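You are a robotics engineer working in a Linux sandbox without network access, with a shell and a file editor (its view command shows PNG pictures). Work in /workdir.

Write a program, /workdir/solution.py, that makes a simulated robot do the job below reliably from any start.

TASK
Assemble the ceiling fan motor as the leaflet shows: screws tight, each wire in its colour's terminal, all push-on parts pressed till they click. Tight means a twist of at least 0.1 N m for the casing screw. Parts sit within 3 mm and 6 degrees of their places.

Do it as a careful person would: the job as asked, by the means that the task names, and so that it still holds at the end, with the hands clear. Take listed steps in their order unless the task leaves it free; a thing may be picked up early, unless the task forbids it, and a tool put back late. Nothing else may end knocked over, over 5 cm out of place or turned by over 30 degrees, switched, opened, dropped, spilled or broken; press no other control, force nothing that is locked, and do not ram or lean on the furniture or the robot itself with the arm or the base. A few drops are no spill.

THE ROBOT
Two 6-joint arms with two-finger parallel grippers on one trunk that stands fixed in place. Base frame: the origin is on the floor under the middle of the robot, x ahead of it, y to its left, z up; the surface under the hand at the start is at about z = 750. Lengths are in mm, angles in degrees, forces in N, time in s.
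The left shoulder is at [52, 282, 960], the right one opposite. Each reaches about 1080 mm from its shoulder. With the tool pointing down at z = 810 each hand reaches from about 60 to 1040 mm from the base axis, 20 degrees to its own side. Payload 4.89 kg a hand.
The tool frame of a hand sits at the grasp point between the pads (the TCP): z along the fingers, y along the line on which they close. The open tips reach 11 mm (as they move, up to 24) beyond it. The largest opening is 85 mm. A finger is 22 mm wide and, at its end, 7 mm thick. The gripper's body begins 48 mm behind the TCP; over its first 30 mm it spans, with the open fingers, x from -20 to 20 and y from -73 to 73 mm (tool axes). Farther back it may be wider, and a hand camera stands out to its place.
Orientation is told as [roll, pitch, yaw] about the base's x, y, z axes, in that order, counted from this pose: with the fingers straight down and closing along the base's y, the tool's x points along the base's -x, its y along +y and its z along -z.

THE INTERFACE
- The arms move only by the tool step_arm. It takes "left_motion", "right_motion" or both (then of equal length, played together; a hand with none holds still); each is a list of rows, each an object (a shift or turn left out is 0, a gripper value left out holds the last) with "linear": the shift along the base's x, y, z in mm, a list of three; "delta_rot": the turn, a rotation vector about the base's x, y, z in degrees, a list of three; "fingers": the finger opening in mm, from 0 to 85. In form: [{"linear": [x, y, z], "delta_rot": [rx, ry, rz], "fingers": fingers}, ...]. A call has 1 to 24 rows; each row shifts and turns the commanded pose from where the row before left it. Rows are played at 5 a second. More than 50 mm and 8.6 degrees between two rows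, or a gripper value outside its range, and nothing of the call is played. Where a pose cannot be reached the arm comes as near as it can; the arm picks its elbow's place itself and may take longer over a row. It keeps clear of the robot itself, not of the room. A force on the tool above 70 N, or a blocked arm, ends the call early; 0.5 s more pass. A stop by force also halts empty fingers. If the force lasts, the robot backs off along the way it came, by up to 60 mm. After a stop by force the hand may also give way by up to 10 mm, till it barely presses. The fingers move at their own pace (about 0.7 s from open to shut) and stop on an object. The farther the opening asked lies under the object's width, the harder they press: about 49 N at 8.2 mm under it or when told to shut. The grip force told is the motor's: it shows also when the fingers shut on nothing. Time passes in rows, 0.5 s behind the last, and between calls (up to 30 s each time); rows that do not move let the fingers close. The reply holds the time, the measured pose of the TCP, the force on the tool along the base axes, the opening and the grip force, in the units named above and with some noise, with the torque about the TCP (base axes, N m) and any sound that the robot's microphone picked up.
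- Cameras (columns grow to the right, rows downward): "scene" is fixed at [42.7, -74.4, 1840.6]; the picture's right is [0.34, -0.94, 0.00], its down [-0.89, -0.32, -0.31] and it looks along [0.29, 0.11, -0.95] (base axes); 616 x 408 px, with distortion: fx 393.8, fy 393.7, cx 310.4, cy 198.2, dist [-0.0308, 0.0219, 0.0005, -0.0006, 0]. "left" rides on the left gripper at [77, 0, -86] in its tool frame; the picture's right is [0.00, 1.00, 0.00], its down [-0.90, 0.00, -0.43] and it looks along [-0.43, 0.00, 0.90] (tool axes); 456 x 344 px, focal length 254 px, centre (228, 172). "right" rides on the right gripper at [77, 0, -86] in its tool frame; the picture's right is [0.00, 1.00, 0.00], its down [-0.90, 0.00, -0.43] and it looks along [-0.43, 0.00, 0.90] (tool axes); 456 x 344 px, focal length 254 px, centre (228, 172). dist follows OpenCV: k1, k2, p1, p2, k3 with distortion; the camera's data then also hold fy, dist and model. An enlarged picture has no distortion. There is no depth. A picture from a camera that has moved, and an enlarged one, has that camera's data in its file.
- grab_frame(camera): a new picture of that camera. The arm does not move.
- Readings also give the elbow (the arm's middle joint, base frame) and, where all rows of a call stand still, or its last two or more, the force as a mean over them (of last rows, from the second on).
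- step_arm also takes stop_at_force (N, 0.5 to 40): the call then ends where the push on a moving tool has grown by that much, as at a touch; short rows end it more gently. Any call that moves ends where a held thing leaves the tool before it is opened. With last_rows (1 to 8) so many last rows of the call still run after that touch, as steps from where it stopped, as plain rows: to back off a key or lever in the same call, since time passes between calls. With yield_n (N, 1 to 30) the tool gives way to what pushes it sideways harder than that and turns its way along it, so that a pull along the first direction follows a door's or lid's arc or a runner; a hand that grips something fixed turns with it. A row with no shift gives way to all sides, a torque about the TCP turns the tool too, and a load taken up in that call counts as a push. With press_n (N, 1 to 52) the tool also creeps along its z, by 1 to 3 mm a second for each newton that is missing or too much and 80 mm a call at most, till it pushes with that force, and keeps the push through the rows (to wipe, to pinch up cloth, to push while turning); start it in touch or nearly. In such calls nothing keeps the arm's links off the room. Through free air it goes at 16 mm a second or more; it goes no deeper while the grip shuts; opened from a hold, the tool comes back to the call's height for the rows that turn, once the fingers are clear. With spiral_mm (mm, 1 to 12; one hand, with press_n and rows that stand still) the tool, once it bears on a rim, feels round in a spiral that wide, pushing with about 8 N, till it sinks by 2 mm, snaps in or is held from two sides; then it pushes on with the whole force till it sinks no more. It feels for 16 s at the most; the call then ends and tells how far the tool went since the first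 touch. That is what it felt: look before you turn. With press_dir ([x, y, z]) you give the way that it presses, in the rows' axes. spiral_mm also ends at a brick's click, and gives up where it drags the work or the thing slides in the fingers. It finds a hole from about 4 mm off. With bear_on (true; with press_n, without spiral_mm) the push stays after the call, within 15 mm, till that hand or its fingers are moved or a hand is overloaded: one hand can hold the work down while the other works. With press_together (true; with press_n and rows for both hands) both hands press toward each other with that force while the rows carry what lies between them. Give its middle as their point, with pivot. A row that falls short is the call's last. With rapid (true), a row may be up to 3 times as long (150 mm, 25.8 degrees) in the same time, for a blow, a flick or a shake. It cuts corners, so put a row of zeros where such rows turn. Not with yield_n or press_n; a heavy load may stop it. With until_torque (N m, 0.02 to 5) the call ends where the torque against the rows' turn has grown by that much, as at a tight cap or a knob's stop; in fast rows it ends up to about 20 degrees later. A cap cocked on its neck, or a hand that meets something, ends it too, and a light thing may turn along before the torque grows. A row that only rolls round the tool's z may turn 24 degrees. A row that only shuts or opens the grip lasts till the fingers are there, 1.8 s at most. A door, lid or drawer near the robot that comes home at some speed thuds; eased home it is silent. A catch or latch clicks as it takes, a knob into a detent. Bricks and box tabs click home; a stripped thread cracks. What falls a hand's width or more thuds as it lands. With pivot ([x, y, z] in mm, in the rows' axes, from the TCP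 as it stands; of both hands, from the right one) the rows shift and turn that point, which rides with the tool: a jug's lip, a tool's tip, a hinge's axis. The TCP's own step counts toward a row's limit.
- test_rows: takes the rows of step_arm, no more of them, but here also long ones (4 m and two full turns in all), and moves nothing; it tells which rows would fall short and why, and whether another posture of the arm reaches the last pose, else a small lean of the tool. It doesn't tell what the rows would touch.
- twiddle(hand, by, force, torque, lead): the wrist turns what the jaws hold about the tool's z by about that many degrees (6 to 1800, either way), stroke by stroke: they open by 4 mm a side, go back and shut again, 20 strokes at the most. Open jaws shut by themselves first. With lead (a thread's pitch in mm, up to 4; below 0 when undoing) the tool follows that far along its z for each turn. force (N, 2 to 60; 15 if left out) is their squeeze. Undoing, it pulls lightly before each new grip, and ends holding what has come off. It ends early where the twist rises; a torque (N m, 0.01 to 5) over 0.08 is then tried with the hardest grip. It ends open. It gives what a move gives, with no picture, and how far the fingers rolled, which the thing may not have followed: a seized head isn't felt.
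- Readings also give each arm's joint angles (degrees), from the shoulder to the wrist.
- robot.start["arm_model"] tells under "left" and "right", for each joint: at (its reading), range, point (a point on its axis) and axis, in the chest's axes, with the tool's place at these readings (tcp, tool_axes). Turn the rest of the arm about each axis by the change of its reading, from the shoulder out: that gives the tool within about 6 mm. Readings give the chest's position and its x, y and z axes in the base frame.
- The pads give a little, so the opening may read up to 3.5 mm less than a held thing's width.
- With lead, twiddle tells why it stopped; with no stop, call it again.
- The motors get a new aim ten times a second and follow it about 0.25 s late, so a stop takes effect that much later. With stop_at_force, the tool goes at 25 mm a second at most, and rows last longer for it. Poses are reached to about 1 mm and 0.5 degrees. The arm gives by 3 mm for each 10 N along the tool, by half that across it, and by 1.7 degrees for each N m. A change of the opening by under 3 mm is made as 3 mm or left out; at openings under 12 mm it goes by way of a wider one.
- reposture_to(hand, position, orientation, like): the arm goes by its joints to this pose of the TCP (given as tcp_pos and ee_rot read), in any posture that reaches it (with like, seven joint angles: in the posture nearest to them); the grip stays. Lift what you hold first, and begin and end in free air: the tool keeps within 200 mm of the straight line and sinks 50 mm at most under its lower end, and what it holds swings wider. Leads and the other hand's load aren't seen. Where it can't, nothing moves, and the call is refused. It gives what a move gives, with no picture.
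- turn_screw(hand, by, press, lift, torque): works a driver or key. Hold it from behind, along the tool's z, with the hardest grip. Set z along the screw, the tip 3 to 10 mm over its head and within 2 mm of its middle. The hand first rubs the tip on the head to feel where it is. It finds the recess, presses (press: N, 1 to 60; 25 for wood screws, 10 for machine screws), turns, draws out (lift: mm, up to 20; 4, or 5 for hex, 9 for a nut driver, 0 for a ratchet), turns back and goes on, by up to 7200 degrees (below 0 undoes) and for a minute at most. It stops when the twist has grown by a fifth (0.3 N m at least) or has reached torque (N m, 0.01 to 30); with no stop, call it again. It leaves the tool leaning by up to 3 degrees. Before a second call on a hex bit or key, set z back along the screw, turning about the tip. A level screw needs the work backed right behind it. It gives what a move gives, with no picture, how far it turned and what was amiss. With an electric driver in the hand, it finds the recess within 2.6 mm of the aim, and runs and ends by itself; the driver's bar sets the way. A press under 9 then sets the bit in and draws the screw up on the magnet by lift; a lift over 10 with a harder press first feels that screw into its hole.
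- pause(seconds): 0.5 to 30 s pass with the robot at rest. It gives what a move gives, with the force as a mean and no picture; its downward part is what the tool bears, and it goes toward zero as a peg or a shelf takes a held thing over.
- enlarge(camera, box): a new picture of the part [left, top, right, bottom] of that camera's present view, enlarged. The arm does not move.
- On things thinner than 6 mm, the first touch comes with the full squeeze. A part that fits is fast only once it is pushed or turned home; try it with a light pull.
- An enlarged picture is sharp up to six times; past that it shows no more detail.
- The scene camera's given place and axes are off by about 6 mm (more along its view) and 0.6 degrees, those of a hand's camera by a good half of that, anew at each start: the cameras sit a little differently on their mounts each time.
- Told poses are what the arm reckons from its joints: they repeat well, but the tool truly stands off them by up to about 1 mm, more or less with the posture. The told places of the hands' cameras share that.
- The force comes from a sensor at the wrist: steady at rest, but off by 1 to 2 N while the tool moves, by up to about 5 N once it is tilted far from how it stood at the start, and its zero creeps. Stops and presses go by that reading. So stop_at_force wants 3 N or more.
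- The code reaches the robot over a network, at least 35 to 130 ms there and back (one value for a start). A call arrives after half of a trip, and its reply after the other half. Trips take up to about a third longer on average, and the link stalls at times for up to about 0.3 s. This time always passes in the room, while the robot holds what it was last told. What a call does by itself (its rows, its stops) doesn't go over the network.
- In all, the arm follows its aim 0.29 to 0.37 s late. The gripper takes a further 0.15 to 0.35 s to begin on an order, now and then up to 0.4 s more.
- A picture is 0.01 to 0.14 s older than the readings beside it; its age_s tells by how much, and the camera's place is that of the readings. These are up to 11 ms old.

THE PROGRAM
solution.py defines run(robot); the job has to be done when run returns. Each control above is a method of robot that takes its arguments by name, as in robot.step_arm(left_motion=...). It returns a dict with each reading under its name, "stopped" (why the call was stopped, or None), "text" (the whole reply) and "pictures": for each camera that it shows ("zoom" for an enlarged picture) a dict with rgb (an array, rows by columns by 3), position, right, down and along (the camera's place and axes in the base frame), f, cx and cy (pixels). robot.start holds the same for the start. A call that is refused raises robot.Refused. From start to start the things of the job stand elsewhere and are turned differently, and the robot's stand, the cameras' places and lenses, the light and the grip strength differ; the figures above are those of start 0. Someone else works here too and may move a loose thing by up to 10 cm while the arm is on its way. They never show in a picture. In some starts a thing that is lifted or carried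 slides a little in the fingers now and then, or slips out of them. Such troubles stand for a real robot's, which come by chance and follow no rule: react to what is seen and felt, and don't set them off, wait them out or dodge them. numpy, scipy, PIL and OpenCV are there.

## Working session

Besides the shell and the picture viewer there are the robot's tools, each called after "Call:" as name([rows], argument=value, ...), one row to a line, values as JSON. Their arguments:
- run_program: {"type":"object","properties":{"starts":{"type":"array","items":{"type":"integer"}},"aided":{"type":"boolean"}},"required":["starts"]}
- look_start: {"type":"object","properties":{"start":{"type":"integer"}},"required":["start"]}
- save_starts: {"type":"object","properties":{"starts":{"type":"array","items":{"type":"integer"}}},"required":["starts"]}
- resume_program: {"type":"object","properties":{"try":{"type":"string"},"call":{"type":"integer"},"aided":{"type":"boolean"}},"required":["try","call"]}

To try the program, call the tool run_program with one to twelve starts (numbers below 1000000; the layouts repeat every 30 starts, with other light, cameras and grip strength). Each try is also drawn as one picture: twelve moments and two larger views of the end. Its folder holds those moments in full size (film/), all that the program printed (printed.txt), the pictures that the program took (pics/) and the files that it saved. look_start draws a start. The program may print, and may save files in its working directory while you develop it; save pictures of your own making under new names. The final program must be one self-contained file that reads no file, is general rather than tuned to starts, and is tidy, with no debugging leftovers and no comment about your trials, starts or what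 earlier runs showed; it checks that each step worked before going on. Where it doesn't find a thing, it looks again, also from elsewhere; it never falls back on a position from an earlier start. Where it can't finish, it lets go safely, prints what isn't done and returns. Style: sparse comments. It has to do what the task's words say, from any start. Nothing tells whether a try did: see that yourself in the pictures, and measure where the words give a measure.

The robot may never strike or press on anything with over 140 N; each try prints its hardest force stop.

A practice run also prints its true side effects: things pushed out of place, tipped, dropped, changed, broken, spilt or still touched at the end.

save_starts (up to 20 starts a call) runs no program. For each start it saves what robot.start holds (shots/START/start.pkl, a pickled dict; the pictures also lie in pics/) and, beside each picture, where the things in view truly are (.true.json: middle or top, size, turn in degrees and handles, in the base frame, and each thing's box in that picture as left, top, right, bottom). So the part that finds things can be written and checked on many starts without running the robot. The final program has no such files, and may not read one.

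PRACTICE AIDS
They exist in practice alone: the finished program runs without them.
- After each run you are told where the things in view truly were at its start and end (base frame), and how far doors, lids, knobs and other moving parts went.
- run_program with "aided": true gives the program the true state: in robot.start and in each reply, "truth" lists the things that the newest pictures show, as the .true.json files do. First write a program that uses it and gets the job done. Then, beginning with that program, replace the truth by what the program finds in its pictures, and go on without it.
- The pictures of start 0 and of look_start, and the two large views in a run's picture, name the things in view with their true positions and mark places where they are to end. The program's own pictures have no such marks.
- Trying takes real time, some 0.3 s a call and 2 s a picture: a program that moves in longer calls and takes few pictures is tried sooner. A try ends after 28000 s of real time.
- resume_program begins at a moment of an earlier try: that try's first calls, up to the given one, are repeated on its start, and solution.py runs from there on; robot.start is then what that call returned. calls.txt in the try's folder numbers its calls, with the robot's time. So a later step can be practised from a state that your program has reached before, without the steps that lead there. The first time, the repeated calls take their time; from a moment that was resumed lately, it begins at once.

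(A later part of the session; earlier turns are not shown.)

```bash
cd /workdir && cat dev/work.py
```

```text
class Worker:
    """Finds, fetches and carries the things on the bench."""

    def __init__(self, robot):
        self.link = Link(robot)
        self.left, self.right = self.arms = Arm(self.link, "left"), Arm(self.link, "right")
        self.bench = self.casing = None
        self.leads = {part: [] for part in PARTS}
        self.found_at, self.failed_grips = {}, []

    def other(self, arm):
        return self.right if arm is self.left else self.left

    def settle_in(self):
        self.park(self.right)
        seat = calibrate(self.left, find_casing(self.left))
        views = self.views_over(self.left, seat)
        self.park(self.left)
        self.right.offset = self.right.offset + seat - calibrate(self.right, seat)
        views += self.views_over(self.right, seat)
        close = []
        for slant in (12, 30):
            self.right.move(viewpoint(seat, 290, slant=slant), rest=2)
            close.append(self.right.close_up(seat, 235))
        self.casing, score = identify(LOWER_CASING, close, seat, seat[2] - SEAT_HEIGHT, 5)
        note("casing", self.casing, score, seat, self.right.offset)
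        if score < 0.3:
            raise Trouble("the lower casing is not seen clearly")
        self.bench = Bench(self.casing)
        self.take_stock(PARTS, views)

    def aloft(self, arm):
        """The way up over all on the bench, out from the robot and back to the arm's own side."""
        x, y, z = arm.pose.at
        x, z = max(x, 420), max(z, 1040)
        return [arm.pose.shifted(np.clip(930 - arm.pose.at[2], 0, 130) * UP), Pose([x, y, z], arm.pose.axes),
                Pose([x, arm.sign * max(arm.sign * y, 0), z], arm.pose.axes)]

    def park(self, arm, tucked=False):
        """Tucked in, the arm leaves room beside its shoulder for the other hand."""
        wide = Pose([430, 360 * arm.sign, 1440], tool())
        rest = Pose([270, 130 * arm.sign, 1480], tool()) if tucked else wide
        if np.linalg.norm(arm.pose.at - rest.at) > 25:
            other = self.other(arm)
            if not tucked and other.cramped_at(other.pose.at):
                self.travel(other, Pose([380, 0.6 * other.pose.at[1], other.pose.at[2]], other.pose.axes))
            self.go(arm, *([*self.aloft(arm), wide] if arm.pose.at[2] < 1400 else []), rest)

    def go(self, arm, *goals, **options):
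        if not arm.move(*goals, **options):
            arm.move(rest=3)
            self.check_load(arm)
            raise Trouble(f"the {arm.side} arm was stopped on its way")

    def overview(self, arm, point):
        self.go(arm, *self.aloft(arm), viewpoint(point, 380, lean=-14, slant=14), fingers=85, rest=1)
        return [arm.picture()] + [arm.enlarged(vec(column, 114), 92) for column in (114, 342)]

    def views_over(self, arm, centre, shift=(0, 0)):
        return [view for x in (55, -150)
                for view in self.overview(arm, centre + [x + shift[0], 220 * arm.sign + shift[1], -SEAT_HEIGHT])]

    def take_stock(self, parts, views, claims=True):
        """Notes the likely places of the parts; with claims, not where other things are thought to be."""
        for part in parts:
            sharp = [view for view in views if part.extent > 45 or view.f > 300]
            taken = self.bench.cylinders(fixtures=NEST) if claims else self.bench.standing(NEST)
            places = spot(part, sharp, self.bench.board, taken)
            note("spot", part.name, [(self.bench.board.local(p.at)[:2].round(), round(s, 2)) for p, s in places[:5 if part is SCREW else 2]])
            things = [Thing(part, pose) for pose, _ in places[:6 if part is SCREW else 3]]
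            self.leads[part] = things + self.leads[part]
            self.bench.things += [thing for thing, (_, score) in zip(things, places[:3 if part is SCREW else 1]) if score > 0.3]

    def skin(self, arm, opening):
        return np.vstack([gripper_skin(opening)] + ([arm.load.skin()] if arm.load else []))

    def travel(self, arm, goal, fingers=None, margin=15.0, rest=0):
        """Goes to the goal, or as low over it as is safe, keeping clear of all that stands on the way."""
        skin = np.vstack([self.skin(arm, opening) for opening in {arm.opening, fingers or arm.opening}])
        for _ in range(2):
            path = [arm.pose, *stages(arm.pose, goal, 30)]
            heights = [pose.at[2] + self.bench.rise(placed(skin, pose), margin, 35 * (0 < i < len(path) - 1))
                       for i, pose in enumerate(path)]
            heights = np.minimum(np.maximum.accumulate(heights), np.maximum.accumulate(heights[::-1])[::-1])
            lifted = [Pose([*pose.at[:2], max(heights[max(i - 1, 0):i + 2])], pose.axes) for i, pose in enumerate(path)]
            if fingers is not None and lifted[0].at[2] > arm.pose.at[2] + 1:
                self.go(arm, lifted[0])
            end = Pose([*goal.at[:2], heights[-1]], goal.axes)
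            self.go(arm, *lifted, end, fingers=fingers, rest=rest)
            if np.linalg.norm(arm.pose.at - end.at) < 4:
                return
        raise Trouble(f"the {arm.side} arm fell short")

    def check_load(self, arm):
        if arm.load and not arm.gripping:
            thing, arm.load = Thing(arm.load.part, arm.carried), None
            thing.pose.at[2] += self.bench.board.at[2] + min(thing.part.radius, 15) - thing.middle[2]
            self.doubt(thing)
            raise Trouble(f"the {thing.part.name} slipped out")

    def doubt(self, thing):
        """Makes this the first place to look for the thing."""
        self.forget(thing)
        self.bench.things.append(thing)
        self.leads[thing.part].insert(0, thing)

    def forget(self, thing):
        self.bench.things = [other for other in self.bench.things if other is not thing]

    def can_do(self, arm, *hands, fingers=None):
        """Whether the arm gets to these poses from above, and up and away again."""
        away = Pose(self.casing.at + 200 * UP, tool())
        return (all(self.bench.clears_wall(arm, hand) for hand in hands)
                and arm.reaches([hands[0].shifted(30 * UP), *hands, hands[-1].shifted(70 * UP), away], fingers))

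    def arm_near(self, point):
        return self.left if self.bench.board.local(point)[1] > 0 else self.right

    def stances(self, point, first=None, leans=(0, *LEANS)):
        """The free arms that may work at the point, each with a lean of its tool and the other arm out of its way."""
        first = first or self.arm_near(point)
        for lean in leans:
            for arm in (first, self.other(first)):
                distance = flat(point - arm.base)
                if not arm.load and (distance < 320 if lean else distance > 235):
                    self.park(self.other(arm), tucked=arm.cramped_at(point))
                    yield arm, lean

    def two_views(self, point, size, first=None, yaws=(0, 45, -45, 90, -90, 135, -135, 165, -165), aslant=False):
        """An arm that can work at the point, and two close views of it."""
        angles = ((-40, 25), (40, 25)) if aslant else ((0, 3), (0, 25)) if size < 100 else ((0, 12), (0, 30))
        for arm, lean in self.stances(point, first):
            for yaw in yaws:
                goals = [viewpoint(point, max(175, 1.25 * size), yaw + swing, lean, slant) for swing, slant in angles]
                if self.can_do(arm, *goals, *([] if lean else [Pose(point + 25 * UP, tool(yaw))]), fingers=85):
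                    views = []
                    for goal in goals:
                        self.travel(arm, goal, fingers=85, rest=2)
                        views.append(arm.close_up(point, size))
                    return arm, views
        return None, []

    def inspect(self, thing, sure):
        """Looks closely at where the thing is thought to be; returns the arm that saw it there."""
        part, size = thing.part, 2.1 * thing.part.extent + 28
        arm, views = self.two_views(thing.middle, size)
        if arm:
            ground, slopes = self.bench.ground(thing.middle), self.bench.slopes(thing)
            pose, score = identify(part, views, thing.pose.at, ground, 12 + 0.1 * size, slopes)
            note("inspect", part.name, arm.side, pose, score, views=views, part=part)
            if score > sure + 0.1 * (not self.bench.supports(Thing(part, pose))):
                thing.pose = pose
                return arm
        return None

    def find(self, part):
        for shift in ((0, 0), (40, 50), (-30, -50), None):
            expected = bool(self.leads[part]) and self.leads[part][0] in self.bench.things
            while self.leads[part]:
                thing = self.leads[part][0]
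                arm = self.inspect(thing, 0.56 if shift == (0, 0) else 0.52)
                self.leads[part].pop(0)
                self.forget(thing)
                if arm:
                    self.bench.things = [other for other in self.bench.things if flat(other.middle - thing.middle) > 7] + [thing]
                    return arm, thing
                if expected:
                    expected = False
                    near = self.bench.board.point(*np.clip(self.bench.board.local(thing.middle)[:2], (-150, -270), (70, 270)), 0)
                    self.take_stock([part], self.overview(next(self.stances(near, leans=(0,)))[0], near))
            if shift:
                views = []
                for arm in self.arms:
                    self.park(self.other(arm))
                    views += self.views_over(arm, self.casing.at, shift)
                self.take_stock([part], views, claims=shift == (0, 0))
        raise Stuck(f"the {part.name} is not to be found")

    def choose(self, thing, looker):
        options = grasps(thing, self.bench, self.failed_grips)
        for awkward in (False, True):
            kind = [grasp for grasp in options if (grasp.cost >= AWKWARD) == awkward]
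            for arm, lean in self.stances(thing.middle, looker, sorted({grasp.lean for grasp in kind}, key=abs)):
                tried = []
                for grasp in kind:
                    yaw = swing_and_yaw(grasp.hand.axes)[1]
                    if grasp.lean == lean and all(abs(yaw - other) > 10 for other in tried):
                        if self.can_do(arm, grasp.hand, fingers=grasp.opening):
                            return arm, grasp
                        tried.append(yaw)
        raise Trouble(f"there is no way to grip the {thing.part.name}")

    @staticmethod
    def close_on(arm, part, width, exact=True):
        """Shuts the fingers; tells whether they hold something (that wide, if it is to be exact)."""
        arm.grip(max(0, width - part.squeeze))
        arm.move(rest=1)
        arm.held_width = arm.opening
        return arm.gripping and (not exact or abs(arm.opening + 0.5 - width) < 2.5 + 0.08 * width)

    def grasp(self, arm, thing, grasp):
        name, hand = thing.part.name, grasp.hand
        note("pick", name, arm.side, hand, grasp.width, grasp.opening, grasp.cost)
        clear = 8 + max(top[2] for top, _ in outline(thing.part, thing.pose)) - hand.point(0, 0, 24.4)[2]
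        hover = hand.shifted(-clear * hand.axis)
        self.travel(arm, hover, fingers=grasp.opening, margin=8)
        arm.settle(hover)
        if arm.touch(hand.shifted(4 * grasp.grounded * hand.axis), force=4):
            if (hand.at - arm.pose.at) @ hand.axis > 2.5:
                arm.move(hover)
                raise Trouble(f"a finger met something beside the {name}")
            if not grasp.grounded:
                arm.shift(-0.8 * hand.axis)
        if not self.close_on(arm, thing.part, grasp.width, exact=grasp.final):
            arm.grip(grasp.opening)
            arm.move(hover)
            raise Trouble(f"the fingers missed the {name}")

    def pick(self, arm, thing, grasp):
        try:
            self.grasp(arm, thing, grasp)
            self.forget(thing)
            arm.load = Thing(thing.part, arm.pose.inverse() @ thing.pose)
            self.go(arm, arm.pose.shifted(25 * UP), pace=6)
            self.check_load(arm)
        except Trouble:
            self.failed_grips.append(grasp.hand)
            raise

    def fetch(self, part):
        """Returns the arm that now holds the part."""
        for _ in range(3):
            looker, thing = self.find(part)
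            self.found_at.setdefault(part, thing.pose)
            try:
                arm, grasp = self.choose(thing, self.arm_near(self.found_at[part].at) if part is DRIVER else looker)
                self.pick(arm, thing, grasp)
            except Trouble:
                if thing in self.bench.things:
                    self.doubt(thing)
                raise
            if grasp.final:
                self.bench.littered = [place for place in self.bench.littered if flat(place - thing.middle) > 25]
                return arm
            self.lay_down(arm, grasp.lean)
        raise Trouble(f"the {part.name} offers no good grip")

    def hold(self, part):
        return next((arm for arm in self.arms if arm.load), None) or self.fetch(part)

    def hold_upright(self, part):
        """Returns the arm that holds the part by its top end."""
        arm = self.hold(part)
        return arm if arm.holds_by_top else self.hand_over(arm)

    def release(self, arm):
        thing = Thing(arm.load.part, arm.carried)
        arm.load = None
        arm.grip(min(85, max(12.5, arm.opening + 8)))
        self.bench.things.append(thing)
        return thing

    def set_down(self, arm, hand):
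        self.park(self.other(arm))
        self.travel(arm, hand)
        if arm.touch(hand.shifted(-12 * UP)):
            arm.shift(0.6 * UP)
        self.check_load(arm)
        thing = self.release(arm)
        self.doubt(thing)
        arm.shift((12 + thing.part.depth) * UP, pace=10)

    def lay_down(self, arm, lean=0):
        """Puts the held thing on a bare place; if it lies, then across the board, ready for a hand-over."""
        part = arm.load.part
        place = self.bench.free_spot(-1 if part is DRIVER else arm.sign, part.extent + 45)
        level = Pose(place, tool() @ arm.load.pose.axes)
        axes = tool(wrap(90 - bearing(level.axis), 180) if level.tilt > 20 and not lean else 0, lean)
        hand = Pose(place - axes @ arm.load.middle, axes)
        hand.at[2] += place[2] - placed(self.skin(arm, arm.opening), hand)[:, 2].min()
        self.bench.littered.append(place)
        self.set_down(arm, hand)

    def put_back(self, arm):
        """Lays the held thing down as it was found, or else on a bare place."""
        arm = self.hand_back(arm) if arm.holds_by_top else arm
        hand = self.found_at[arm.load.part] @ arm.load.pose.inverse()
        if self.can_do(arm, hand):
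            self.set_down(arm, hand)
        else:
            self.lay_down(arm)

    def look_in_hand(self, arm):
        """Corrects the held thing's pose in the tool from the hand's camera."""
        self.check_load(arm)
        part = arm.load.part
        view = arm.close_up(arm.pose.point(*arm.load.middle), 2.1 * part.extent + 15).rebase(arm.pose)
        pose, share = gripped_pose(arm.load, view, arm.opening)
        note("in hand", part.name, arm.load.pose, pose, share, views=[view], part=part)
        if share < 0.55:
            pose, share = max((pose, share + 0.1), gripped_pose(arm.load, view, arm.opening, 3), key=lambda fit: fit[1])
            note("wider", pose, share)
        if share < 0.45:
            raise Trouble(f"the {part.name} sits badly in the fingers")
        arm.load.pose = pose

    def present(self, arm, slope):
        """Holds the thing out over a bare place, its top end sloping up toward the other arm (or, with -1, this one)."""
        part, held = arm.load.part, arm.load.pose
        side = -slope * arm.sign
        place = self.bench.free_spot(-1 if part is not SCREW else arm.sign) + 140 * UP
        axes = turn([45 * side, 0, 0]) @ tool(-90 * side * np.sign(held.axis[0])) if slope > 0 else tool()
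        axes = turn_onto(axes @ held.axis, [0, side, 1]) @ axes
        if self.other(arm).pose.at[2] < 1400:
            self.park(self.other(arm))
        self.travel(arm, Pose(place - axes @ held.point(0, 0, part.top), axes), rest=1)
        self.park(self.other(arm))
        self.look_in_hand(arm)
        return Thing(part, arm.carried)

    def take_from(self, giver, hand, width, depth):
        """The other hand comes in along its axis to this pose and takes the held thing; returns that arm."""
        taker, part = self.other(giver), giver.load.part
        note("handover", giver.carried, hand)
        near = hand.shifted(-(depth + 15) * hand.axis)
        self.go(taker, near.shifted(-135 * hand.axis), near, fingers=width + 12)
        taker.settle(near)
        met = not taker.touch(hand) and np.linalg.norm(taker.pose.at - hand.at) < 2.5
        if not (met and self.close_on(taker, part, width)):
            taker.grip(width + 12)
            taker.shift(-(depth + 40) * hand.axis, pace=15)
            self.park(taker)
            raise Miss(f"the {part.name} did not change hands")
        taker.load = Thing(part, taker.pose.inverse() @ giver.carried)
        giver.load = None
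        giver.grip(max(14, giver.opening + 12))
        giver.shift(-75 * giver.pose.axis, pace=15)
        self.park(giver)
        self.check_load(taker)
        return taker

    def hand_over(self, giver):
        """The other hand takes a thing that is held across by its top end; returns that arm."""
        thing = self.present(giver, 1)
        return self.take_from(giver, top_grip(thing, turn_onto(UP, thing.pose.axis) @ tool()), thing.part.width, thing.part.depth)

    def hand_back(self, giver):
        """The other hand takes a thing that is held by its top end across, as it first lay; returns that arm."""
        thing = self.present(giver, -1)
        lying = Thing(thing.part, self.found_at[thing.part])
        grasp = min(waist_grasps(lying, self.bench), key=lambda grasp: abs(swing_and_yaw(grasp.hand.axes)[1]))
        return self.take_from(giver, thing.pose @ lying.pose.inverse() @ grasp.hand, grasp.width + 2, 2 * thing.part.radius)
```

```bash
cd /workdir && cat dev/job.py dev/main.py
```

```text
@dataclass
class Fitting:
    """How a part goes in. Heights are those of its origin."""

    part: Part
    height: float  # of its place over the bearing seat
    snug: float  # if it bears higher than this over its place, it stands on a rim
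    yaws: tuple = (0, 30, -30, 60, -60, 90, -90)  # of the tool, the best first
    short: float = 0.0  # how far over its place it is let go
    push: tuple = ()  # the forces tried in the grip until it clicks
    thumb: float = None  # the opening with which the finger tips press it home, if they do
    look: dict = None  # how it is viewed in its place, if it does not click


SHAFT_HEIGHT, HOLE_HEIGHT, HOLDER_HEIGHT = 115.8, 19.0, 91.3
LOOSE_HEAD_HEIGHT, TIGHT_HEAD_HEIGHT = 33.3, 27.2
SCREW_YAWS = {0: (165, -165, 150, -150), 120: (-60, -45, -75), 240: (60, 45, 75)}
SCREW_TORQUE = 0.22
FREE_TURNS = 1930.0  # degrees that a screw surely turns before its head seats


def bit_tip(arm):
    """The tip of the held driver in the tool's axes."""
    return arm.load.pose.point(0, 0, -DRIVER.foot)


def turning_point(poses, tip, head):
    """The bit's tip in the tool and the screw's recess, from guesses of both and tool poses with the bit engaged."""
    def misses(x):
        gaps = [(pose.point(*x[:2], tip[2])[:2] - x[2:]) / 0.4 for pose in poses]
        return np.concatenate([*gaps, (x[:2] - tip[:2]) / 2, (x[2:] - head[:2]) / 0.7])

    x = least_squares(misses, np.append(tip[:2], head[:2])).x
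    return vec(*x[:2], tip[2]), vec(*x[2:], poses[-1].point(*tip)[2])


class Fitter(Worker):
    """Puts the motor together."""

    def __init__(self, robot):
        super().__init__(robot)
        self.fitted, self.heads, self.shaft = {}, {}, None
        self.turned = dict.fromkeys(SCREW_YAWS, 0.0)

    def persist(self, step, *arguments, tries=6):
        """Repeats the step until it works; what is held is put down in between, unless the grip is still good."""
        held_on, put_down = 0, False
        for left in reversed(range(tries)):
            try:
                if put_down:
                    self.empty_hands()
                return step(*arguments)
            except (Trouble, self.link.robot.Refused, ValueError, cv2.error) as trouble:
                note("TROUBLE", repr(trouble), trace=not isinstance(trouble, Trouble))
                if not left:
                    raise Stuck(str(trouble)) from None
                held_on = held_on + 1 if isinstance(trouble, Miss) else 0
                put_down = held_on % 3 == 0

    def empty_hands(self):
        for arm in self.arms:
            self.check_load(arm)
            if arm.load:
                (self.put_back if arm.load.part is DRIVER else self.lay_down)(arm)

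    def on_axis(self, height, over=None):
        x, y, _ = self.casing.at if over is None else over
        return Pose([x, y, self.casing.at[2] + height], turn_z(self.casing.yaw))

    def views_of(self, thing, **options):
        lower = min(self.arms, key=lambda arm: arm.pose.at[2])
        arm, views = self.two_views(thing.middle, 2.1 * thing.part.extent + 28, lower, **options)
        if not arm:
            raise Miss(f"no hand gets a view of the {thing.part.name}")
        return views

    def measure(self, part, guess, yaws=(0, 45, -45), aslant=False, sure=0.45):
        """The part's pose near the guess, from other sides if it is not seen clearly; None if it is not there."""
        fits = []
        for first in range(len(yaws)):
            views = self.views_of(Thing(part, guess), yaws=yaws[first:] + yaws[:first], aslant=aslant)
            fits.append(pin_down(part, guess, views, 12 if part in (SHAFT_TOP, SCREW_HEAD) else 5))
            note("measure", part.name, guess, *fits[-1], views=views, part=part)
            if fits[-1][1] > sure:
                break
        pose, share = max(fits, key=lambda fit: fit[1])
        return pose if share > 0.7 * sure else None

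    def locate(self, part, guess, **options):
        pose = self.measure(part, guess, **options)
        if pose is None or abs(pose.at[2] - guess.at[2]) > 3.5:
            raise Miss(f"the {part.name} is not where it should be")
        return pose

    def over_seat(self, height):
        part, level = (RED_BEARING, 4) if RED_BEARING in self.fitted else (SEAT, 0)
        return self.on_axis(height, self.locate(part, self.on_axis(level)).at)

    def over_shaft(self, height):
        self.shaft = self.locate(SHAFT_TOP, self.on_axis(SHAFT_HEIGHT, self.shaft)).at
        return self.on_axis(height, self.shaft)

    def over_rim(self, height):
        rim_pose = self.locate(CASING_RIM, self.on_axis(0))
        self.casing = Pose([*rim_pose.at[:2], self.casing.at[2]], turn_z(rim_pose.yaw))
        return self.over_shaft(height)

    def over_hole(self, angle):
        def place(height):
            guess = self.on_axis(HOLE_HEIGHT, self.casing.at + BOLT_CIRCLE * heading(self.casing.yaw + angle))
            hole = self.locate(SCREW_HOLE, guess, yaws=self.tangents(angle)).at
            self.heads[angle] = self.on_axis(LOOSE_HEAD_HEIGHT, hole).at
            return self.on_axis(height, hole)

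        return place

    def tangents(self, angle):
        yaw = wrap(self.casing.yaw + angle + 90, 180)
        return yaw, yaw + 20, yaw - 20

    def over_holder(self, at):
        return lambda height: self.on_axis(height, self.find_holder().point(*at))

    def find_holder(self):
        """The holder turns freely with the shaft, so it is looked for in all its turns."""
        holder = self.fitted[HOLDER]
        for yaws in ((0, 30, -30), (90, 60, -60), (-90, -60, 60)):
            views = self.views_of(holder, yaws=yaws)
            found, _ = search(HOLDER, holder.pose, views[0], 2, 0.7, turns=np.arange(-180, 180, 2.0))
            pose, share = fit_pose(HOLDER.shape, found, views, (1, 1, 0.3, 0.05, 0.05, 2), HOLDER.reaches(1.2, 0.7, 0.5))
            note("measure", "holder", pose, share, views=views, part=HOLDER)
            if share > 0.33:
                holder.pose = Pose(self.on_axis(HOLDER_HEIGHT, pose.at).at, turn_z(pose.yaw))
                return holder.pose
        raise Miss("the terminal holder is not seen clearly")

    @staticmethod
    def hand_for(arm, place, yaw):
        """The tool pose, turned about that far, that brings the held thing to the place."""
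        held, period = arm.load.pose, arm.load.part.period
        if period:
            yaw += wrap(place.yaw - Pose(held.at, tool(yaw) @ held.axes).yaw, period)
        axes = turn_onto(tool(yaw) @ held.axis, place.axis) @ tool(yaw)
        return Pose(place.at - axes @ held.at, axes)

    def hover(self, arm, place, yaws):
        """Brings the held thing over its place, in line with it; returns the tool pose that has it there."""
        self.park(self.other(arm))
        if arm.load.part is ROTOR:  # it is held by one wall, and the fingers must pass between the screw bosses
            yaws = np.sign(arm.load.pose.at[1]) * np.array(yaws)
        yaw = next((yaw for yaw in place.yaw + np.array(yaws) if self.can_do(arm, self.hand_for(arm, place, yaw))), None)
        if yaw is None:
            raise Trouble(f"the {arm.side} arm cannot bring the {arm.load.part.name} to its place")
        self.travel(arm, self.hand_for(arm, place, yaw), margin=8, rest=1)
        self.look_in_hand(arm)
        hand = self.hand_for(arm, place, yaw)
        over = hand.shifted(max(arm.carried.at[2] - place.at[2], arm.pose.at[2] - hand.at[2]) * UP)
        arm.settle(over)
        return hand

    def insert(self, arm, fitting, place):
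        """Guides the held thing down to its place, feeling for the way if it stands on a rim."""
        def height():
            return arm.carried.at[2] - place.at[2]

        hand = self.hover(arm, place, fitting.yaws)
        end = fitting.short - 1 if fitting.short else -3
        arm.touch(hand.shifted(end * UP), 8)
        note("insert", height(), hand.at)
        for _ in range(2):
            self.check_load(arm)
            before = height()
            if before > fitting.snug:
                arm.press(12, 3, spiral_mm=4)
                arm.press(2)
                if before - 1.5 > height() > max(end, 0) + 2:
                    arm.touch(arm.pose.shifted((end - height()) * UP), 8)
                note("spiral", height())
                if height() > before - 1.5:
                    break
        self.check_load(arm)
        if height() > fitting.snug:
            self.go(arm, arm.pose.shifted(15 * UP), pace=6)
            raise Miss(f"the {fitting.part.name} does not go in")

    def push(self, arm, forces):
        clicks = self.link.clicks
        for force in forces:
            if self.link.clicks == clicks:
                arm.press(force)
        arm.press(2)

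    def put(self, fitting, locate):
        """Fetches the part and lets it go in its place; returns the arm, the thing, and whether it is known to be home."""
        place = locate(fitting.height)
        arm = self.hold_upright(fitting.part)
        clicks = self.link.clicks
        self.insert(arm, fitting, place)
        if fitting.push and self.link.clicks == clicks:
            self.push(arm, fitting.push)
        self.check_load(arm)
        height = arm.carried.at[2] - place.at[2]
        note("let go", height, self.link.clicks - clicks)
        thing = self.release(arm)
        thing.pose = place
        return arm, thing, self.link.clicks > clicks or (fitting.thumb is None and height < 2)

    def thumb(self, arm, thing, opening):
        """Presses on the thing with the finger tips; tells whether it clicked or sits as low as its place."""
        hand = Pose(thing.pose.point(0, 0, thing.part.top + tip_reach(opening)), tool(arm.yaw))
        over = hand.shifted(max(18, arm.pose.at[2] - hand.at[2]) * UP)
        self.go(arm, over)
        arm.grip(opening)
        clicks = self.link.clicks
        arm.touch(hand.shifted(-3 * UP))
        self.push(arm, (15, 28, 40, 50))
        height = arm.pose.at[2] - hand.at[2]
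        note("thumb", self.link.clicks - clicks, height)
        self.go(arm, over)
        thing.pose = thing.pose.shifted((self.link.clicks == clicks) * max(height, 0) * UP)
        return self.link.clicks > clicks or height < 0.8

    def sits_well(self, thing, options):
        place, part = thing.pose, thing.part
        pose = self.measure(round_shaft(part) if options.get("aslant") else part, place, **options)
        if pose is None:
            return False
        thing.pose = pose
        high = pose.at[2] - place.at[2] + part.radius * np.sin(np.radians(pose.tilt))
        twist = wrap(pose.yaw - place.yaw, part.period) if part.period else 0
        return flat(pose.at - place.at) < 3.2 and -5 < high < (6 if part is SCREW else 2.4) and abs(twist) < 1.5

    def take_again(self, arm, thing, hand):
        """Lifts a badly seated thing out as it was put in; tells whether the fingers got it."""
        self.park(self.other(arm))
        grasp = min(upright_grasps(thing), key=lambda grasp: flat(grasp.hand.at - hand.at) + grasp.opening
                    + np.linalg.norm(rotvec(grasp.hand.axes @ hand.axes.T)))
        try:
            self.pick(arm, thing, grasp)
        except Trouble:
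            return thing not in self.bench.things
        return True

    def fit(self, fitting, locate):
        for _ in range(3):
            arm, thing, home = self.persist(self.put, fitting, locate)
            hand, place = arm.pose, thing.pose
            for _ in range(2):
                thing.pose = place
                if fitting.look is not None:
                    home = self.persist(self.sits_well, thing, fitting.look)
                elif fitting.thumb is not None and not home:
                    home = self.persist(self.thumb, arm, thing, fitting.thumb)
                if home:
                    self.fitted[fitting.part] = thing
                    return
                note("NOT HOME", thing.pose)
                if self.persist(self.take_again, arm, thing, hand):
                    break
            self.forget(thing)
        raise Stuck(f"the {fitting.part.name} does not sit in its place")

    def sight_bit(self, arm):
        """The free hand's camera finds the driver's tip in the tool, from the side and with the tool in three turns."""
        watcher, views = self.other(arm), []
        tip = self.on_axis(150).point(70, 0, 0)
        self.park(watcher)
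        self.travel(arm, Pose(tip - tool() @ bit_tip(arm), tool()))
        back = Pose(tip + [-30, 330 * watcher.sign, 150], tool())
        side_on = Pose(tip + [0, 170 * watcher.sign, 60], turn([-60 * watcher.sign, 0, 0]) @ tool(90 * watcher.sign))
        self.go(watcher, back, side_on, fingers=85, rest=1)
        for degrees in (0, 110, -220):
            arm.roll(degrees)
            views.append(watcher.close_up(arm.carried.point(0, 0, -DRIVER.foot), 70).rebase(arm.pose))
        self.go(watcher, back)
        self.park(watcher)
        self.check_load(arm)
        held = arm.load.pose
        seen, score = crossing(BIT, Pose(held.point(0, 0, -DRIVER.foot), held.axes), views, 18)
        note("bit", held.point(0, 0, -DRIVER.foot), seen, score, views=views, part=BIT, pose=Pose(seen, held.axes))
        if score < 0.3:
            raise Miss("the driver's tip is not seen")
        arm.load.pose = Pose(seen - DRIVER.foot * unit(seen), turn_onto(held.axis, -seen) @ held.axes)

    def sight_head(self, arm, head):
        """The middle of a screw's top, as the hand with the driver sees it from two sides."""
        tip, views = bit_tip(arm), []
        for yaw in sorted((-75, 75), key=lambda yaw: abs(yaw - arm.yaw)):
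            self.travel(arm, Pose(head + 35 * UP - tool(yaw) @ tip, tool(yaw)), rest=2)
            views.append(arm.close_up(head, 50))
        pose, share = pin_down(SCREW_HEAD, Pose(head), views, 14, 0.3)
        note("head", head, pose, share, views=views, part=SCREW_HEAD)
        if share < 0.3:
            raise Miss("a screw's head is not seen")
        return pose.at

    @staticmethod
    def aim_at(arm, tip, point):
        for _ in range(6):
            miss = point - arm.pose.point(*tip)
            if flat(miss) > 0.6 or abs(miss[2]) > 2:
                arm.shift(miss, rest=1)

    def run_screw(self, arm, angle, degrees):
        """Turns the screw at speed, stroke by stroke, and leaves the bit in its recess."""
        goal = self.turned[angle] + degrees
        for _ in range(6):
            reply = self.link.call("turn_screw", hand=arm.side, by=goal - self.turned[angle], press=10, lift=4,
                                   torque=SCREW_TORQUE)
            self.turned[angle] += sum(map(float, re.findall(r"turned: ([\d.]+)", reply["text"])))
            self.check_load(arm)
            if reply["stopped"] and not re.search("twist|torque", reply["stopped"]):
                raise Miss(reply["stopped"])
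            if reply["stopped"] or self.turned[angle] > goal - 20:
                return

    def seat_screw(self, arm, angle):
        """The head meets its seat all at once, and at speed the driver would drag the motor round; so this goes slowly."""
        arm.press(10)
        engaged, adrift = [arm.pose], 0
        for _ in range(30):
            tip, recess = turning_point(engaged, bit_tip(arm), self.heads[angle])
            if arm.wrist < -140:
                self.draw_bit(arm, 7)
                for _ in range(4):
                    arm.roll(68, tip, pace=8)
                self.aim_at(arm, tip, recess + 5 * UP)
                arm.press(10, 6)
            start = arm.wrist
            stopped = arm.roll(-24, tip, pace=1.2, press_n=10, until_torque=SCREW_TORQUE)["stopped"]
            self.turned[angle] += start - arm.wrist
            self.check_load(arm)
            note("slow", self.turned[angle], arm.twist, arm.pose.point(*tip), tip, recess, bool(stopped))
            height = arm.pose.point(*tip)[2] - recess[2]
            adrift = 0 if abs(height) < 1 else adrift + 1
            if height < -1 or adrift > 4:
                raise Miss("the bit has left the screw's recess")
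            engaged += [] if adrift else [arm.pose]
            for _ in range(12 if stopped else 0):
                arm.roll(-1.1, tip, press_n=10)
                note("snug", arm.twist, recess[2] - self.casing.at[2])
                if arm.twist > SCREW_TORQUE + 0.05:
                    if recess[2] > self.casing.at[2] + TIGHT_HEAD_HEIGHT + 1.5:
                        raise Miss("a screw jams before its head is down")
                    return
        raise Miss("a screw does not tighten")

    def draw_bit(self, arm, lift):
        """The bit binds in the recess while it is twisted."""
        goal = arm.pose.at[2] + lift
        for _ in range(10):
            if abs(arm.twist) > 0.06:
                arm.roll(np.clip(3 * arm.twist, -2, 2) + 0.6 * np.sign(arm.twist))
                note("unwind", arm.twist)
            elif arm.bearing_down > 4:
                arm.press(2)
            elif arm.pose.at[2] > goal - 2 or not arm.touch(arm.pose.shifted((goal - arm.pose.at[2]) * UP), 8):
                return
            else:
                arm.roll(2)
        raise Miss("the bit sticks in a screw")

    def tighten(self, angle):
        arm = self.hold_upright(DRIVER)
        self.sight_bit(arm)
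        if arm.load.pose.point(0, 0, DRIVER.top)[2] > tip_reach(DRIVER.width) - DRIVER.depth + 9:
            arm = self.hand_over(self.hand_back(arm))
            self.sight_bit(arm)
        self.heads[angle] = self.sight_head(arm, self.heads[angle])
        self.go(arm, *[Pose(self.heads[angle] + over * UP - tool() @ bit_tip(arm), tool()) for over in (35, 6)], pace=15, rest=1)
        self.aim_at(arm, bit_tip(arm), self.heads[angle] + 5 * UP)
        try:
            self.run_screw(arm, angle, max(5, FREE_TURNS - self.turned[angle]))
            self.seat_screw(arm, angle)
        finally:
            self.draw_bit(arm, 25)
            arm.roll(-arm.wrist)

    def follow_casing(self):
        """Sees from the shaft and the screws' heads how the motor stands now."""
        seat, twists = self.over_shaft(0).at, []
        for angle, head in self.heads.items():
            pose = self.measure(SCREW_HEAD, self.on_axis(TIGHT_HEAD_HEIGHT, head), self.tangents(angle))
            if pose:
                twists.append(wrap(bearing(pose.at - seat) - angle - self.casing.yaw))
        if not twists:
            raise Miss("the screws' heads are not seen")
        self.casing = Pose(seat, turn_z(self.casing.yaw + np.median(twists)))
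        note("casing now", self.casing, twists)

    def return_driver(self):
        home = self.found_at[DRIVER]
        self.put_back(self.hold(DRIVER))
        _, driver = self.find(DRIVER)
        if flat(driver.pose.at - home.at) > 30 or abs(wrap(bearing(driver.pose.axis) - bearing(home.axis))) > 18:
            self.doubt(driver)
            raise Trouble("the screwdriver does not lie where it was")

    def square_holder(self):
        """Turns the holder, and with it the shaft, until it stands as the leaflet shows."""
        for _ in range(4):
            twist = wrap(self.casing.yaw - self.find_holder().yaw)
            if abs(twist) < 2:
                return
            holder, arm = self.fitted[HOLDER], min(self.arms, key=lambda arm: arm.pose.at[2])
            grasp = min(upright_grasps(holder), key=lambda grasp: grasp.opening + abs(swing_and_yaw(grasp.hand.axes)[1] + twist / 2))
            self.grasp(arm, holder, grasp)
            arm.move(Pose(arm.pose.at, turn_z(twist) @ arm.pose.axes), rest=2)
            arm.grip(grasp.opening)
            holder.pose = self.on_axis(HOLDER_HEIGHT, holder.pose.at)
            self.go(arm, arm.pose.shifted(80 * UP), pace=15)
        raise Trouble("the terminal holder does not stay in its turn")

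    def steps(self):
        """The leaflet's steps in their order, each as its name, a method and the method's arguments."""
        def fit(locate, part, *measures, **manner):
            return part.name, self.fit, Fitting(part, *measures, **manner), locate

        firm = (15, 28, 38)
        return [
            ("finding the parts", self.persist, self.settle_in),
            fit(self.over_seat, RED_BEARING, 4.0, 5.0, short=2, thumb=0),
            fit(self.over_seat, ROTOR, 21.7, 4.5, yaws=(30, -90, 150), look={}),
            fit(self.over_seat, STATOR, 18.3, 4.5, look={}),
            fit(self.over_shaft, SPACER, 31.3, 20, short=14, look={"aslant": True}),
            fit(self.over_rim, UPPER_CASING, 20.5, 3.5, look={}),
            fit(self.over_shaft, BLUE_BEARING, 63.6, 5.5, short=2, thumb=22),
            *[fit(self.over_hole(angle), SCREW, 23.0, 4.5, yaws=yaws, short=1, look={"yaws": (wrap(angle + 90, 180),)})
              for angle, yaws in SCREW_YAWS.items()],
            *[("tightening a screw", self.persist, self.tighten, angle) for angle in SCREW_YAWS],
            ("putting the screwdriver back", self.persist, self.return_driver),
            ("finding how the motor stands", self.persist, self.follow_casing),
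            fit(self.over_shaft, COLLAR, 73.5, 2.0),
            fit(self.over_shaft, HOLDER, HOLDER_HEIGHT, 15, yaws=(0,), push=firm, thumb=22),
            ("turning the holder", self.persist, self.square_holder),
            fit(self.over_holder(CUP_AT), CAPACITOR, 98.0, 10, yaws=(-90, 90), push=firm, thumb=0),
            *[fit(self.over_holder(TERMINAL_AT[colour]), wire, 107.7, 5.0, yaws=(0,), push=firm) for colour, wire in WIRES.items()],
            fit(self.over_shaft, CAP, 119.0, 10, yaws=(90, -90), push=(10,), thumb=0),
            ("turning the holder", self.persist, self.square_holder),
        ]

    def withdraw(self):
        """Leaves the hands empty and clear of the bench."""
        try:
            self.persist(self.empty_hands, tries=3)
        except Stuck as reason:
            print(f"A hand could not put down what it holds: {reason}.")
        for arm in self.arms:
            arm.move(*self.aloft(arm), Pose([430, 360 * arm.sign, 1440], tool()))


def run(robot):
    fitter = Fitter(robot)
    steps = fitter.steps()
    for index, (_, step, *arguments) in enumerate(steps):
        try:
            step(*arguments)
        except Stuck as reason:
            print(f"Stopped because {reason}. Not done: {', '.join(name for name, *_ in steps[index:])}.")
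            break
    else:
        print("The motor is assembled.")
    fitter.withdraw()
```

```bash
cd /workdir && for s in 41 43 44 45 46 47 48 49 61 69; do echo "== $s"; grep -nE "TROUBLE|FAILED|NOT HOME" runs/036_start$s/log.txt | cut -c1-170; done; cat dev/ll.sh; cat dev/dbg.py; cat dev/x6.py; cat dev/mv.py
```

```text
== 41
283:#320 t491 TROUBLE Trouble('the fingers missed the screw')
297:#341 t518 TROUBLE Trouble('there is no way to grip the screw')
306:#353 t535 TROUBLE Trouble('there is no way to grip the screw')
315:#365 t552 TROUBLE Trouble('there is no way to grip the screw')
324:#377 t569 TROUBLE Trouble('there is no way to grip the screw')
333:#389 t586 TROUBLE Trouble('there is no way to grip the screw')
334:#389 t586 FAILED Stuck('there is no way to grip the screw')
== 43
408:#456 t772 NOT HOME <473.5,34.0,790.7 t0.3 b113 y0.0>
435:#484 t825 NOT HOME <468.0,37.3,795.5 t0.9 b-23 y0.0>
449:#498 t845 NOT HOME <469.6,36.7,812.3 t0.8 b50 y0.0>
562:#667 t1093 TROUBLE Trouble('there is no way to grip the screw')
567:#673 t1102 TROUBLE Miss('the screw hole is not where it should be')
716:#914 t1456 TROUBLE Trouble('a finger met something beside the screw')
721:#920 t1462 TROUBLE Miss('the screw hole is not where it should be')
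726:#926 t1467 TROUBLE Miss('the screw hole is not where it should be')
731:#932 t1472 TROUBLE Miss('the screw hole is not where it should be')
732:#932 t1472 FAILED Stuck('the screw hole is not where it should be')
== 44
273:#310 t500 TROUBLE Miss('the screw hole is not where it should be')
291:#331 t531 TROUBLE Trouble('the fingers missed the screw')
== 45
106:#121 t180 TROUBLE Trouble('the rotor slipped out')
138:#154 t263 TROUBLE Miss('the rotor does not go in')
160:#175 t324 TROUBLE Miss('the rotor does not go in')
182:#196 t384 TROUBLE Miss('the rotor does not go in')
405:#441 t740 NOT HOME <550.6,110.8,789.3 t1.6 b50 y-0.9>
434:#471 t795 NOT HOME <552.3,111.2,790.5 t0.7 b-111 y-0.9>
468:#507 t855 TROUBLE Miss('the screw hole is not where it should be')
473:#513 t860 TROUBLE Miss('the screw hole is not where it should be')
478:#519 t865 TROUBLE Miss('the screw hole is not where it should be')
536:#582 t962 NOT HOME <420.0,182.7,790.8 t0.3 b155 y-0.9>
549:#595 t987 TROUBLE Miss('the screw hole is not where it should be')
616:#665 t1109 NOT HOME <422.9,35.9,790.3 t1.9 b92 y-0.9>
647:#696 t1167 NOT HOME <415.0,38.0,798.1 t2.3 b-7 y-0.9>
661:#710 t1191 TROUBLE Miss('the screw hole is not where it should be')
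666:#716 t1196 TROUBLE Miss('the screw hole is not where it should be')
728:#782 t1379 TROUBLE Miss('the bit has found no recess')
745:#801 t1466 TROUBLE Miss('it turns freely and follows no thread')
762:#820 t1577 TROUBLE Miss('it turns freely and follows no thread')
818:#879 t1746 TROUBLE Miss('it turns freely and follows no thread')
922:#955 t2005 TROUBLE Miss('a screw does not tighten')
1024:#1029 t2262 TROUBLE Miss('a screw does not tighten')
1025:#1029 t2262 FAILED Stuck('a screw does not tighten')
== 46
253:#291 t446 TROUBLE Trouble('the fingers missed the screw')
262:#303 t461 TROUBLE Trouble('there is no way to grip the screw')
271:#315 t477 TROUBLE Trouble('there is no way to grip the screw')
280:#327 t495 TROUBLE Trouble('there is no way to grip the screw')
289:#339 t512 TROUBLE Trouble('there is no way to grip the screw')
298:#351 t529 TROUBLE Trouble('there is no way to grip the screw')
299:#351 t529 FAILED Stuck('there is no way to grip the screw')
== 47
206:#231 t313 TROUBLE Trouble('the spacer slipped out')
333:#376 t548 TROUBLE Trouble('the blue bearing slipped out')
== 48
== 49
346:#390 t609 TROUBLE Trouble('the screw slipped out')
416:#470 t760 TROUBLE Trouble('the screwdriver slipped out')
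538:#580 t1310 TROUBLE Miss("the bit has left the screw's recess")
== 61
482:#530 t1033 TROUBLE Miss("the bit has left the screw's recess")
573:#608 t1408 TROUBLE Miss("the bit has left the screw's recess")
== 69
267:#302 t488 TROUBLE Trouble('there is no way to grip the screw')
276:#314 t505 TROUBLE Trouble('there is no way to grip the screw')
285:#326 t523 TROUBLE Trouble('there is no way to grip the screw')
294:#338 t540 TROUBLE Trouble('there is no way to grip the screw')
303:#350 t558 TROUBLE Trouble('there is no way to grip the screw')
312:#362 t575 TROUBLE Trouble('there is no way to grip the screw')
313:#362 t575 FAILED Stuck('there is no way to grip the screw')
#!/bin/bash
# ll.sh RUN_START first last [width]: log slice
d=$(printf "/workdir/runs/%03d_start%s" ${1%_*} ${1#*_})
awk -v a=$2 -v b=$3 '{n=$1; sub("#","",n); if (n ~ /^[0-9]+$/) cur=n+0; if (cur>=a && cur<=b) print}' $d/log.txt | grep -v CHECKPOINT | cut -c1-${4:-170}


import pickle, time, base64, zlib
LOG = open('log.txt', 'w', buffering=1)
SPY = None
def fmt(x):
    if isinstance(x, Pose): return f"<{x.at[0]:.1f},{x.at[1]:.1f},{x.at[2]:.1f} t{x.tilt:.1f} b{bearing(x.axis):.0f} y{x.yaw:.1f}>"
    if isinstance(x, np.ndarray): return '[' + ','.join(f'{v:.1f}' for v in x.ravel()) + ']'
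    if isinstance(x, (float, np.floating)): return f'{x:.2f}'
    if isinstance(x, (list, tuple)): return '(' + ' '.join(fmt(v) for v in x) + ')'
    return str(x)
def note(*a, views=(), part=None, pose=None, trace=False):
    if trace: import traceback; LOG.write(traceback.format_exc())
    LOG.write(f'#{SPY.n} t{SPY.t:.0f} ' + ' '.join(fmt(x) for x in a) + '\n')
    pose = pose or next((x for x in a[::-1] if isinstance(x, Pose)), None)
    ims = []
    for v in views:
        im = np.clip(v.rgb, 0, 255).astype(np.uint8).copy()
        if part is not None and pose is not None:
            for u, w in v.project(pose.edges(part.shape(pose.local(v.eye)))[:, :3]):
                x, y = int(round(u)), int(round(w))
                if 0 <= x < im.shape[1] - 1 and 0 <= y < im.shape[0] - 1: im[y:y + 2, x:x + 2] = (0, 255, 0)
        cv2.putText(im, f'{SPY.n} {a[0]}', (3, 14), 0, 0.5, (255, 255, 0), 1)
        ims.append(im)
    for i, im in enumerate(ims): cv2.imwrite(f'v{SPY.n:04d}_{i}.jpg', im[..., ::-1])
    if views:
        pickle.dump(dict(what=a[0], part=part and part.name, pose=pose and (pose.at, pose.axes), truth=SPY.truth, views=[dict(rgb=cv2.imencode('.png', v.rgb.astype(np.uint8))[1], eye=v.eye, axes=v.axes, f=v.f, centre=v.centre) for v in views]), open(f'd{SPY.n:04d}.pkl', 'wb'))
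        key = part and {'red bearing': 'red-sealed', 'blue bearing': 'blue-sealed', 'upper casing': 'upper', 'screw': 'casing screw', 'rubber cap': 'shaft cap', 'shaft': 'stator', 'screw hole': 'lower', 'screw head': 'casing screw', 'bit': 'driver', 'casing rim': 'lower', 'bearing seat': 'lower'}.get(part.name, part.name)
        for t in SPY.truth:
            if key and key in t['name']: LOG.write(f"   truth {t['name']} {t['centre']} z{t['foot_top_z']} tilt {t['tilt']} yaw {t['yaw']}\n".replace(', ', ',').replace('.0', ''))
class Spy:
    def __init__(s, robot, n=0):
        global SPY
        SPY = s; s.robot = robot; s.start = robot.start; s.Refused = robot.Refused; s.truth = []; s.n = n; s.t = 0
    def __getattr__(s, name):
        def f(**k):
            r = getattr(s.robot, name)(**k); s.n += 1; s.t = r.get('t', s.t)
            if r.get('pictures'): s.truth = r.get('truth', [])
            if name == 'test_rows':
                if 'short' in r['text']: LOG.write(f"  {s.n} test {list(k)[0][0]} {r['text'][:150]}\n")
            elif name not in ('enlarge', 'grab_frame'):
                h = k.get('hand') or ('left' if 'left_motion' in k else 'right')
                rows = k.get(h + '_motion', [])
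                extra = [l[:150] for l in r['text'].split('\n') if not l.startswith(('head pan', 'left_', 'right_', 'left joints', 'right joints', 'chest', 't:'))]
                opts = " ".join(f"{a}={b}" for a, b in k.items() if "motion" not in a and a not in ("hand", "pivot"))
                fin = ''.join(f" f={q['fingers']:.0f}" for q in rows if 'fingers' in q)
                LOG.write(f"  {s.n} {h[0].upper()}{len(rows) or name} {opts}{fin} p{r[h+'_tcp_pos']} r{r[h+'_ee_rot']} F{r[h+'_force']}{'T' + str(r[h+'_ft_torque']) if name == 'turn_screw' else ''} op{r[h+'_opening']} g{r[h+'_gripper_force']:.0f} ".replace(', ', ',') + ' '.join('TOUCH' if 'changed by as much' in e else e for e in extra) + '\n')
            return r
        return f
class _P(pickle.Pickler):
    def persistent_id(s, o):
        if isinstance(o, Part): return 'P' + o.name
        if isinstance(o, Link): return 'L'
    def reducer_override(s, o):
        return NotImplemented
def plain(o):
    if isinstance(o, Part): return ('Part', o.name)
    if isinstance(o, Link): return ('Link',)
    if isinstance(o, np.ndarray): return ('arr', o.tolist())
    if isinstance(o, (np.floating, np.integer, np.bool_)): return o.item()
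    if isinstance(o, dict): return ('dict', [(plain(k), plain(v)) for k, v in o.items()])
    if isinstance(o, (list, tuple)): return ('list', [plain(v) for v in o])
    if hasattr(o, '__dict__'):
        if id(o) in SEEN: return ('ref', SEEN[id(o)])
        SEEN[id(o)] = len(SEEN)
        return ('obj', type(o).__name__, SEEN[id(o)], plain(vars(o)))
    return o
def unplain(o, link):
    if not isinstance(o, tuple): return o
    if o[0] == 'Part': return next(p for p in PARTS + [SHAFT_TOP, LOWER_CASING, SCREW_HOLE] if p.name == o[1])
    if o[0] == 'Link': return link
    if o[0] == 'arr': return np.array(o[1], float)
    if o[0] == 'dict': return {unplain(k, link): unplain(v, link) for k, v in o[1]}
    if o[0] == 'list': return [unplain(v, link) for v in o[1]]
    if o[0] == 'ref': return SEEN[o[1]]
    x = SEEN[o[2]] = object.__new__(globals()[o[1]]); x.__dict__.update(unplain(o[3], link)); return x
SEEN = {}
def checkpoint(job, tag):
    SEEN.clear(); open(f'state{SPY.n:04d}.txt', 'w').write(repr((SPY.n, plain(job), SPY.t, tag)))
def restore(robot, state):
    SEEN.clear(); return unplain(state[1], Link(Spy(robot, state[0])))
def HOOK(*a): pass


def run(robot):
    import traceback
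    key = next((k for k in STATES if robot.start['t'] > 1 and abs(STATES[k][2] - robot.start['t']) < 1.5), None)
    j, first = (restore(robot, STATES[key]), STATES[key][3]) if key else (Fitter(Spy(robot)), 0)
    if not hasattr(j, 'turned'): j.turned = dict.fromkeys(SCREW_YAWS, 0.0)
    try:
        for i, (name, step, *arguments) in list(enumerate(j.steps()))[first:]:
            if i in SKIP.get(which(robot) if not key else key, ()): continue
            note('STEP', i, name); step(*arguments); checkpoint(j, i + 1)
        note('DONE')
    except Exception as e:
        note('FAILED', repr(e), trace=not isinstance(e, Stuck)); print('FAILED', i, name, repr(e))
        for arm in j.arms: note('view', views=[arm.picture()])
    j.withdraw()
SKIP = {}
import sys,glob
from PIL import Image
# mv.py RUN scale cols start:call ...
r=int(sys.argv[1]); sc=float(sys.argv[2]); cols=int(sys.argv[3]); ims=[]
for a in sys.argv[4:]:
    s,c=a.split(':'); ims+=[Image.open(f) for f in sorted(glob.glob(f'/workdir/runs/{r:03d}_start{s}/v{int(c):04d}_*.jpg'))]
w,h=int(457*sc),int(345*sc)
M=Image.new('RGB',(w*cols,h*((len(ims)+cols-1)//cols)))
for k,i in enumerate(ims): M.paste(i.resize((w,h),Image.LANCZOS),((k%cols)*w,(k//cols)*h))
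M.save('/workdir/m.png')
```

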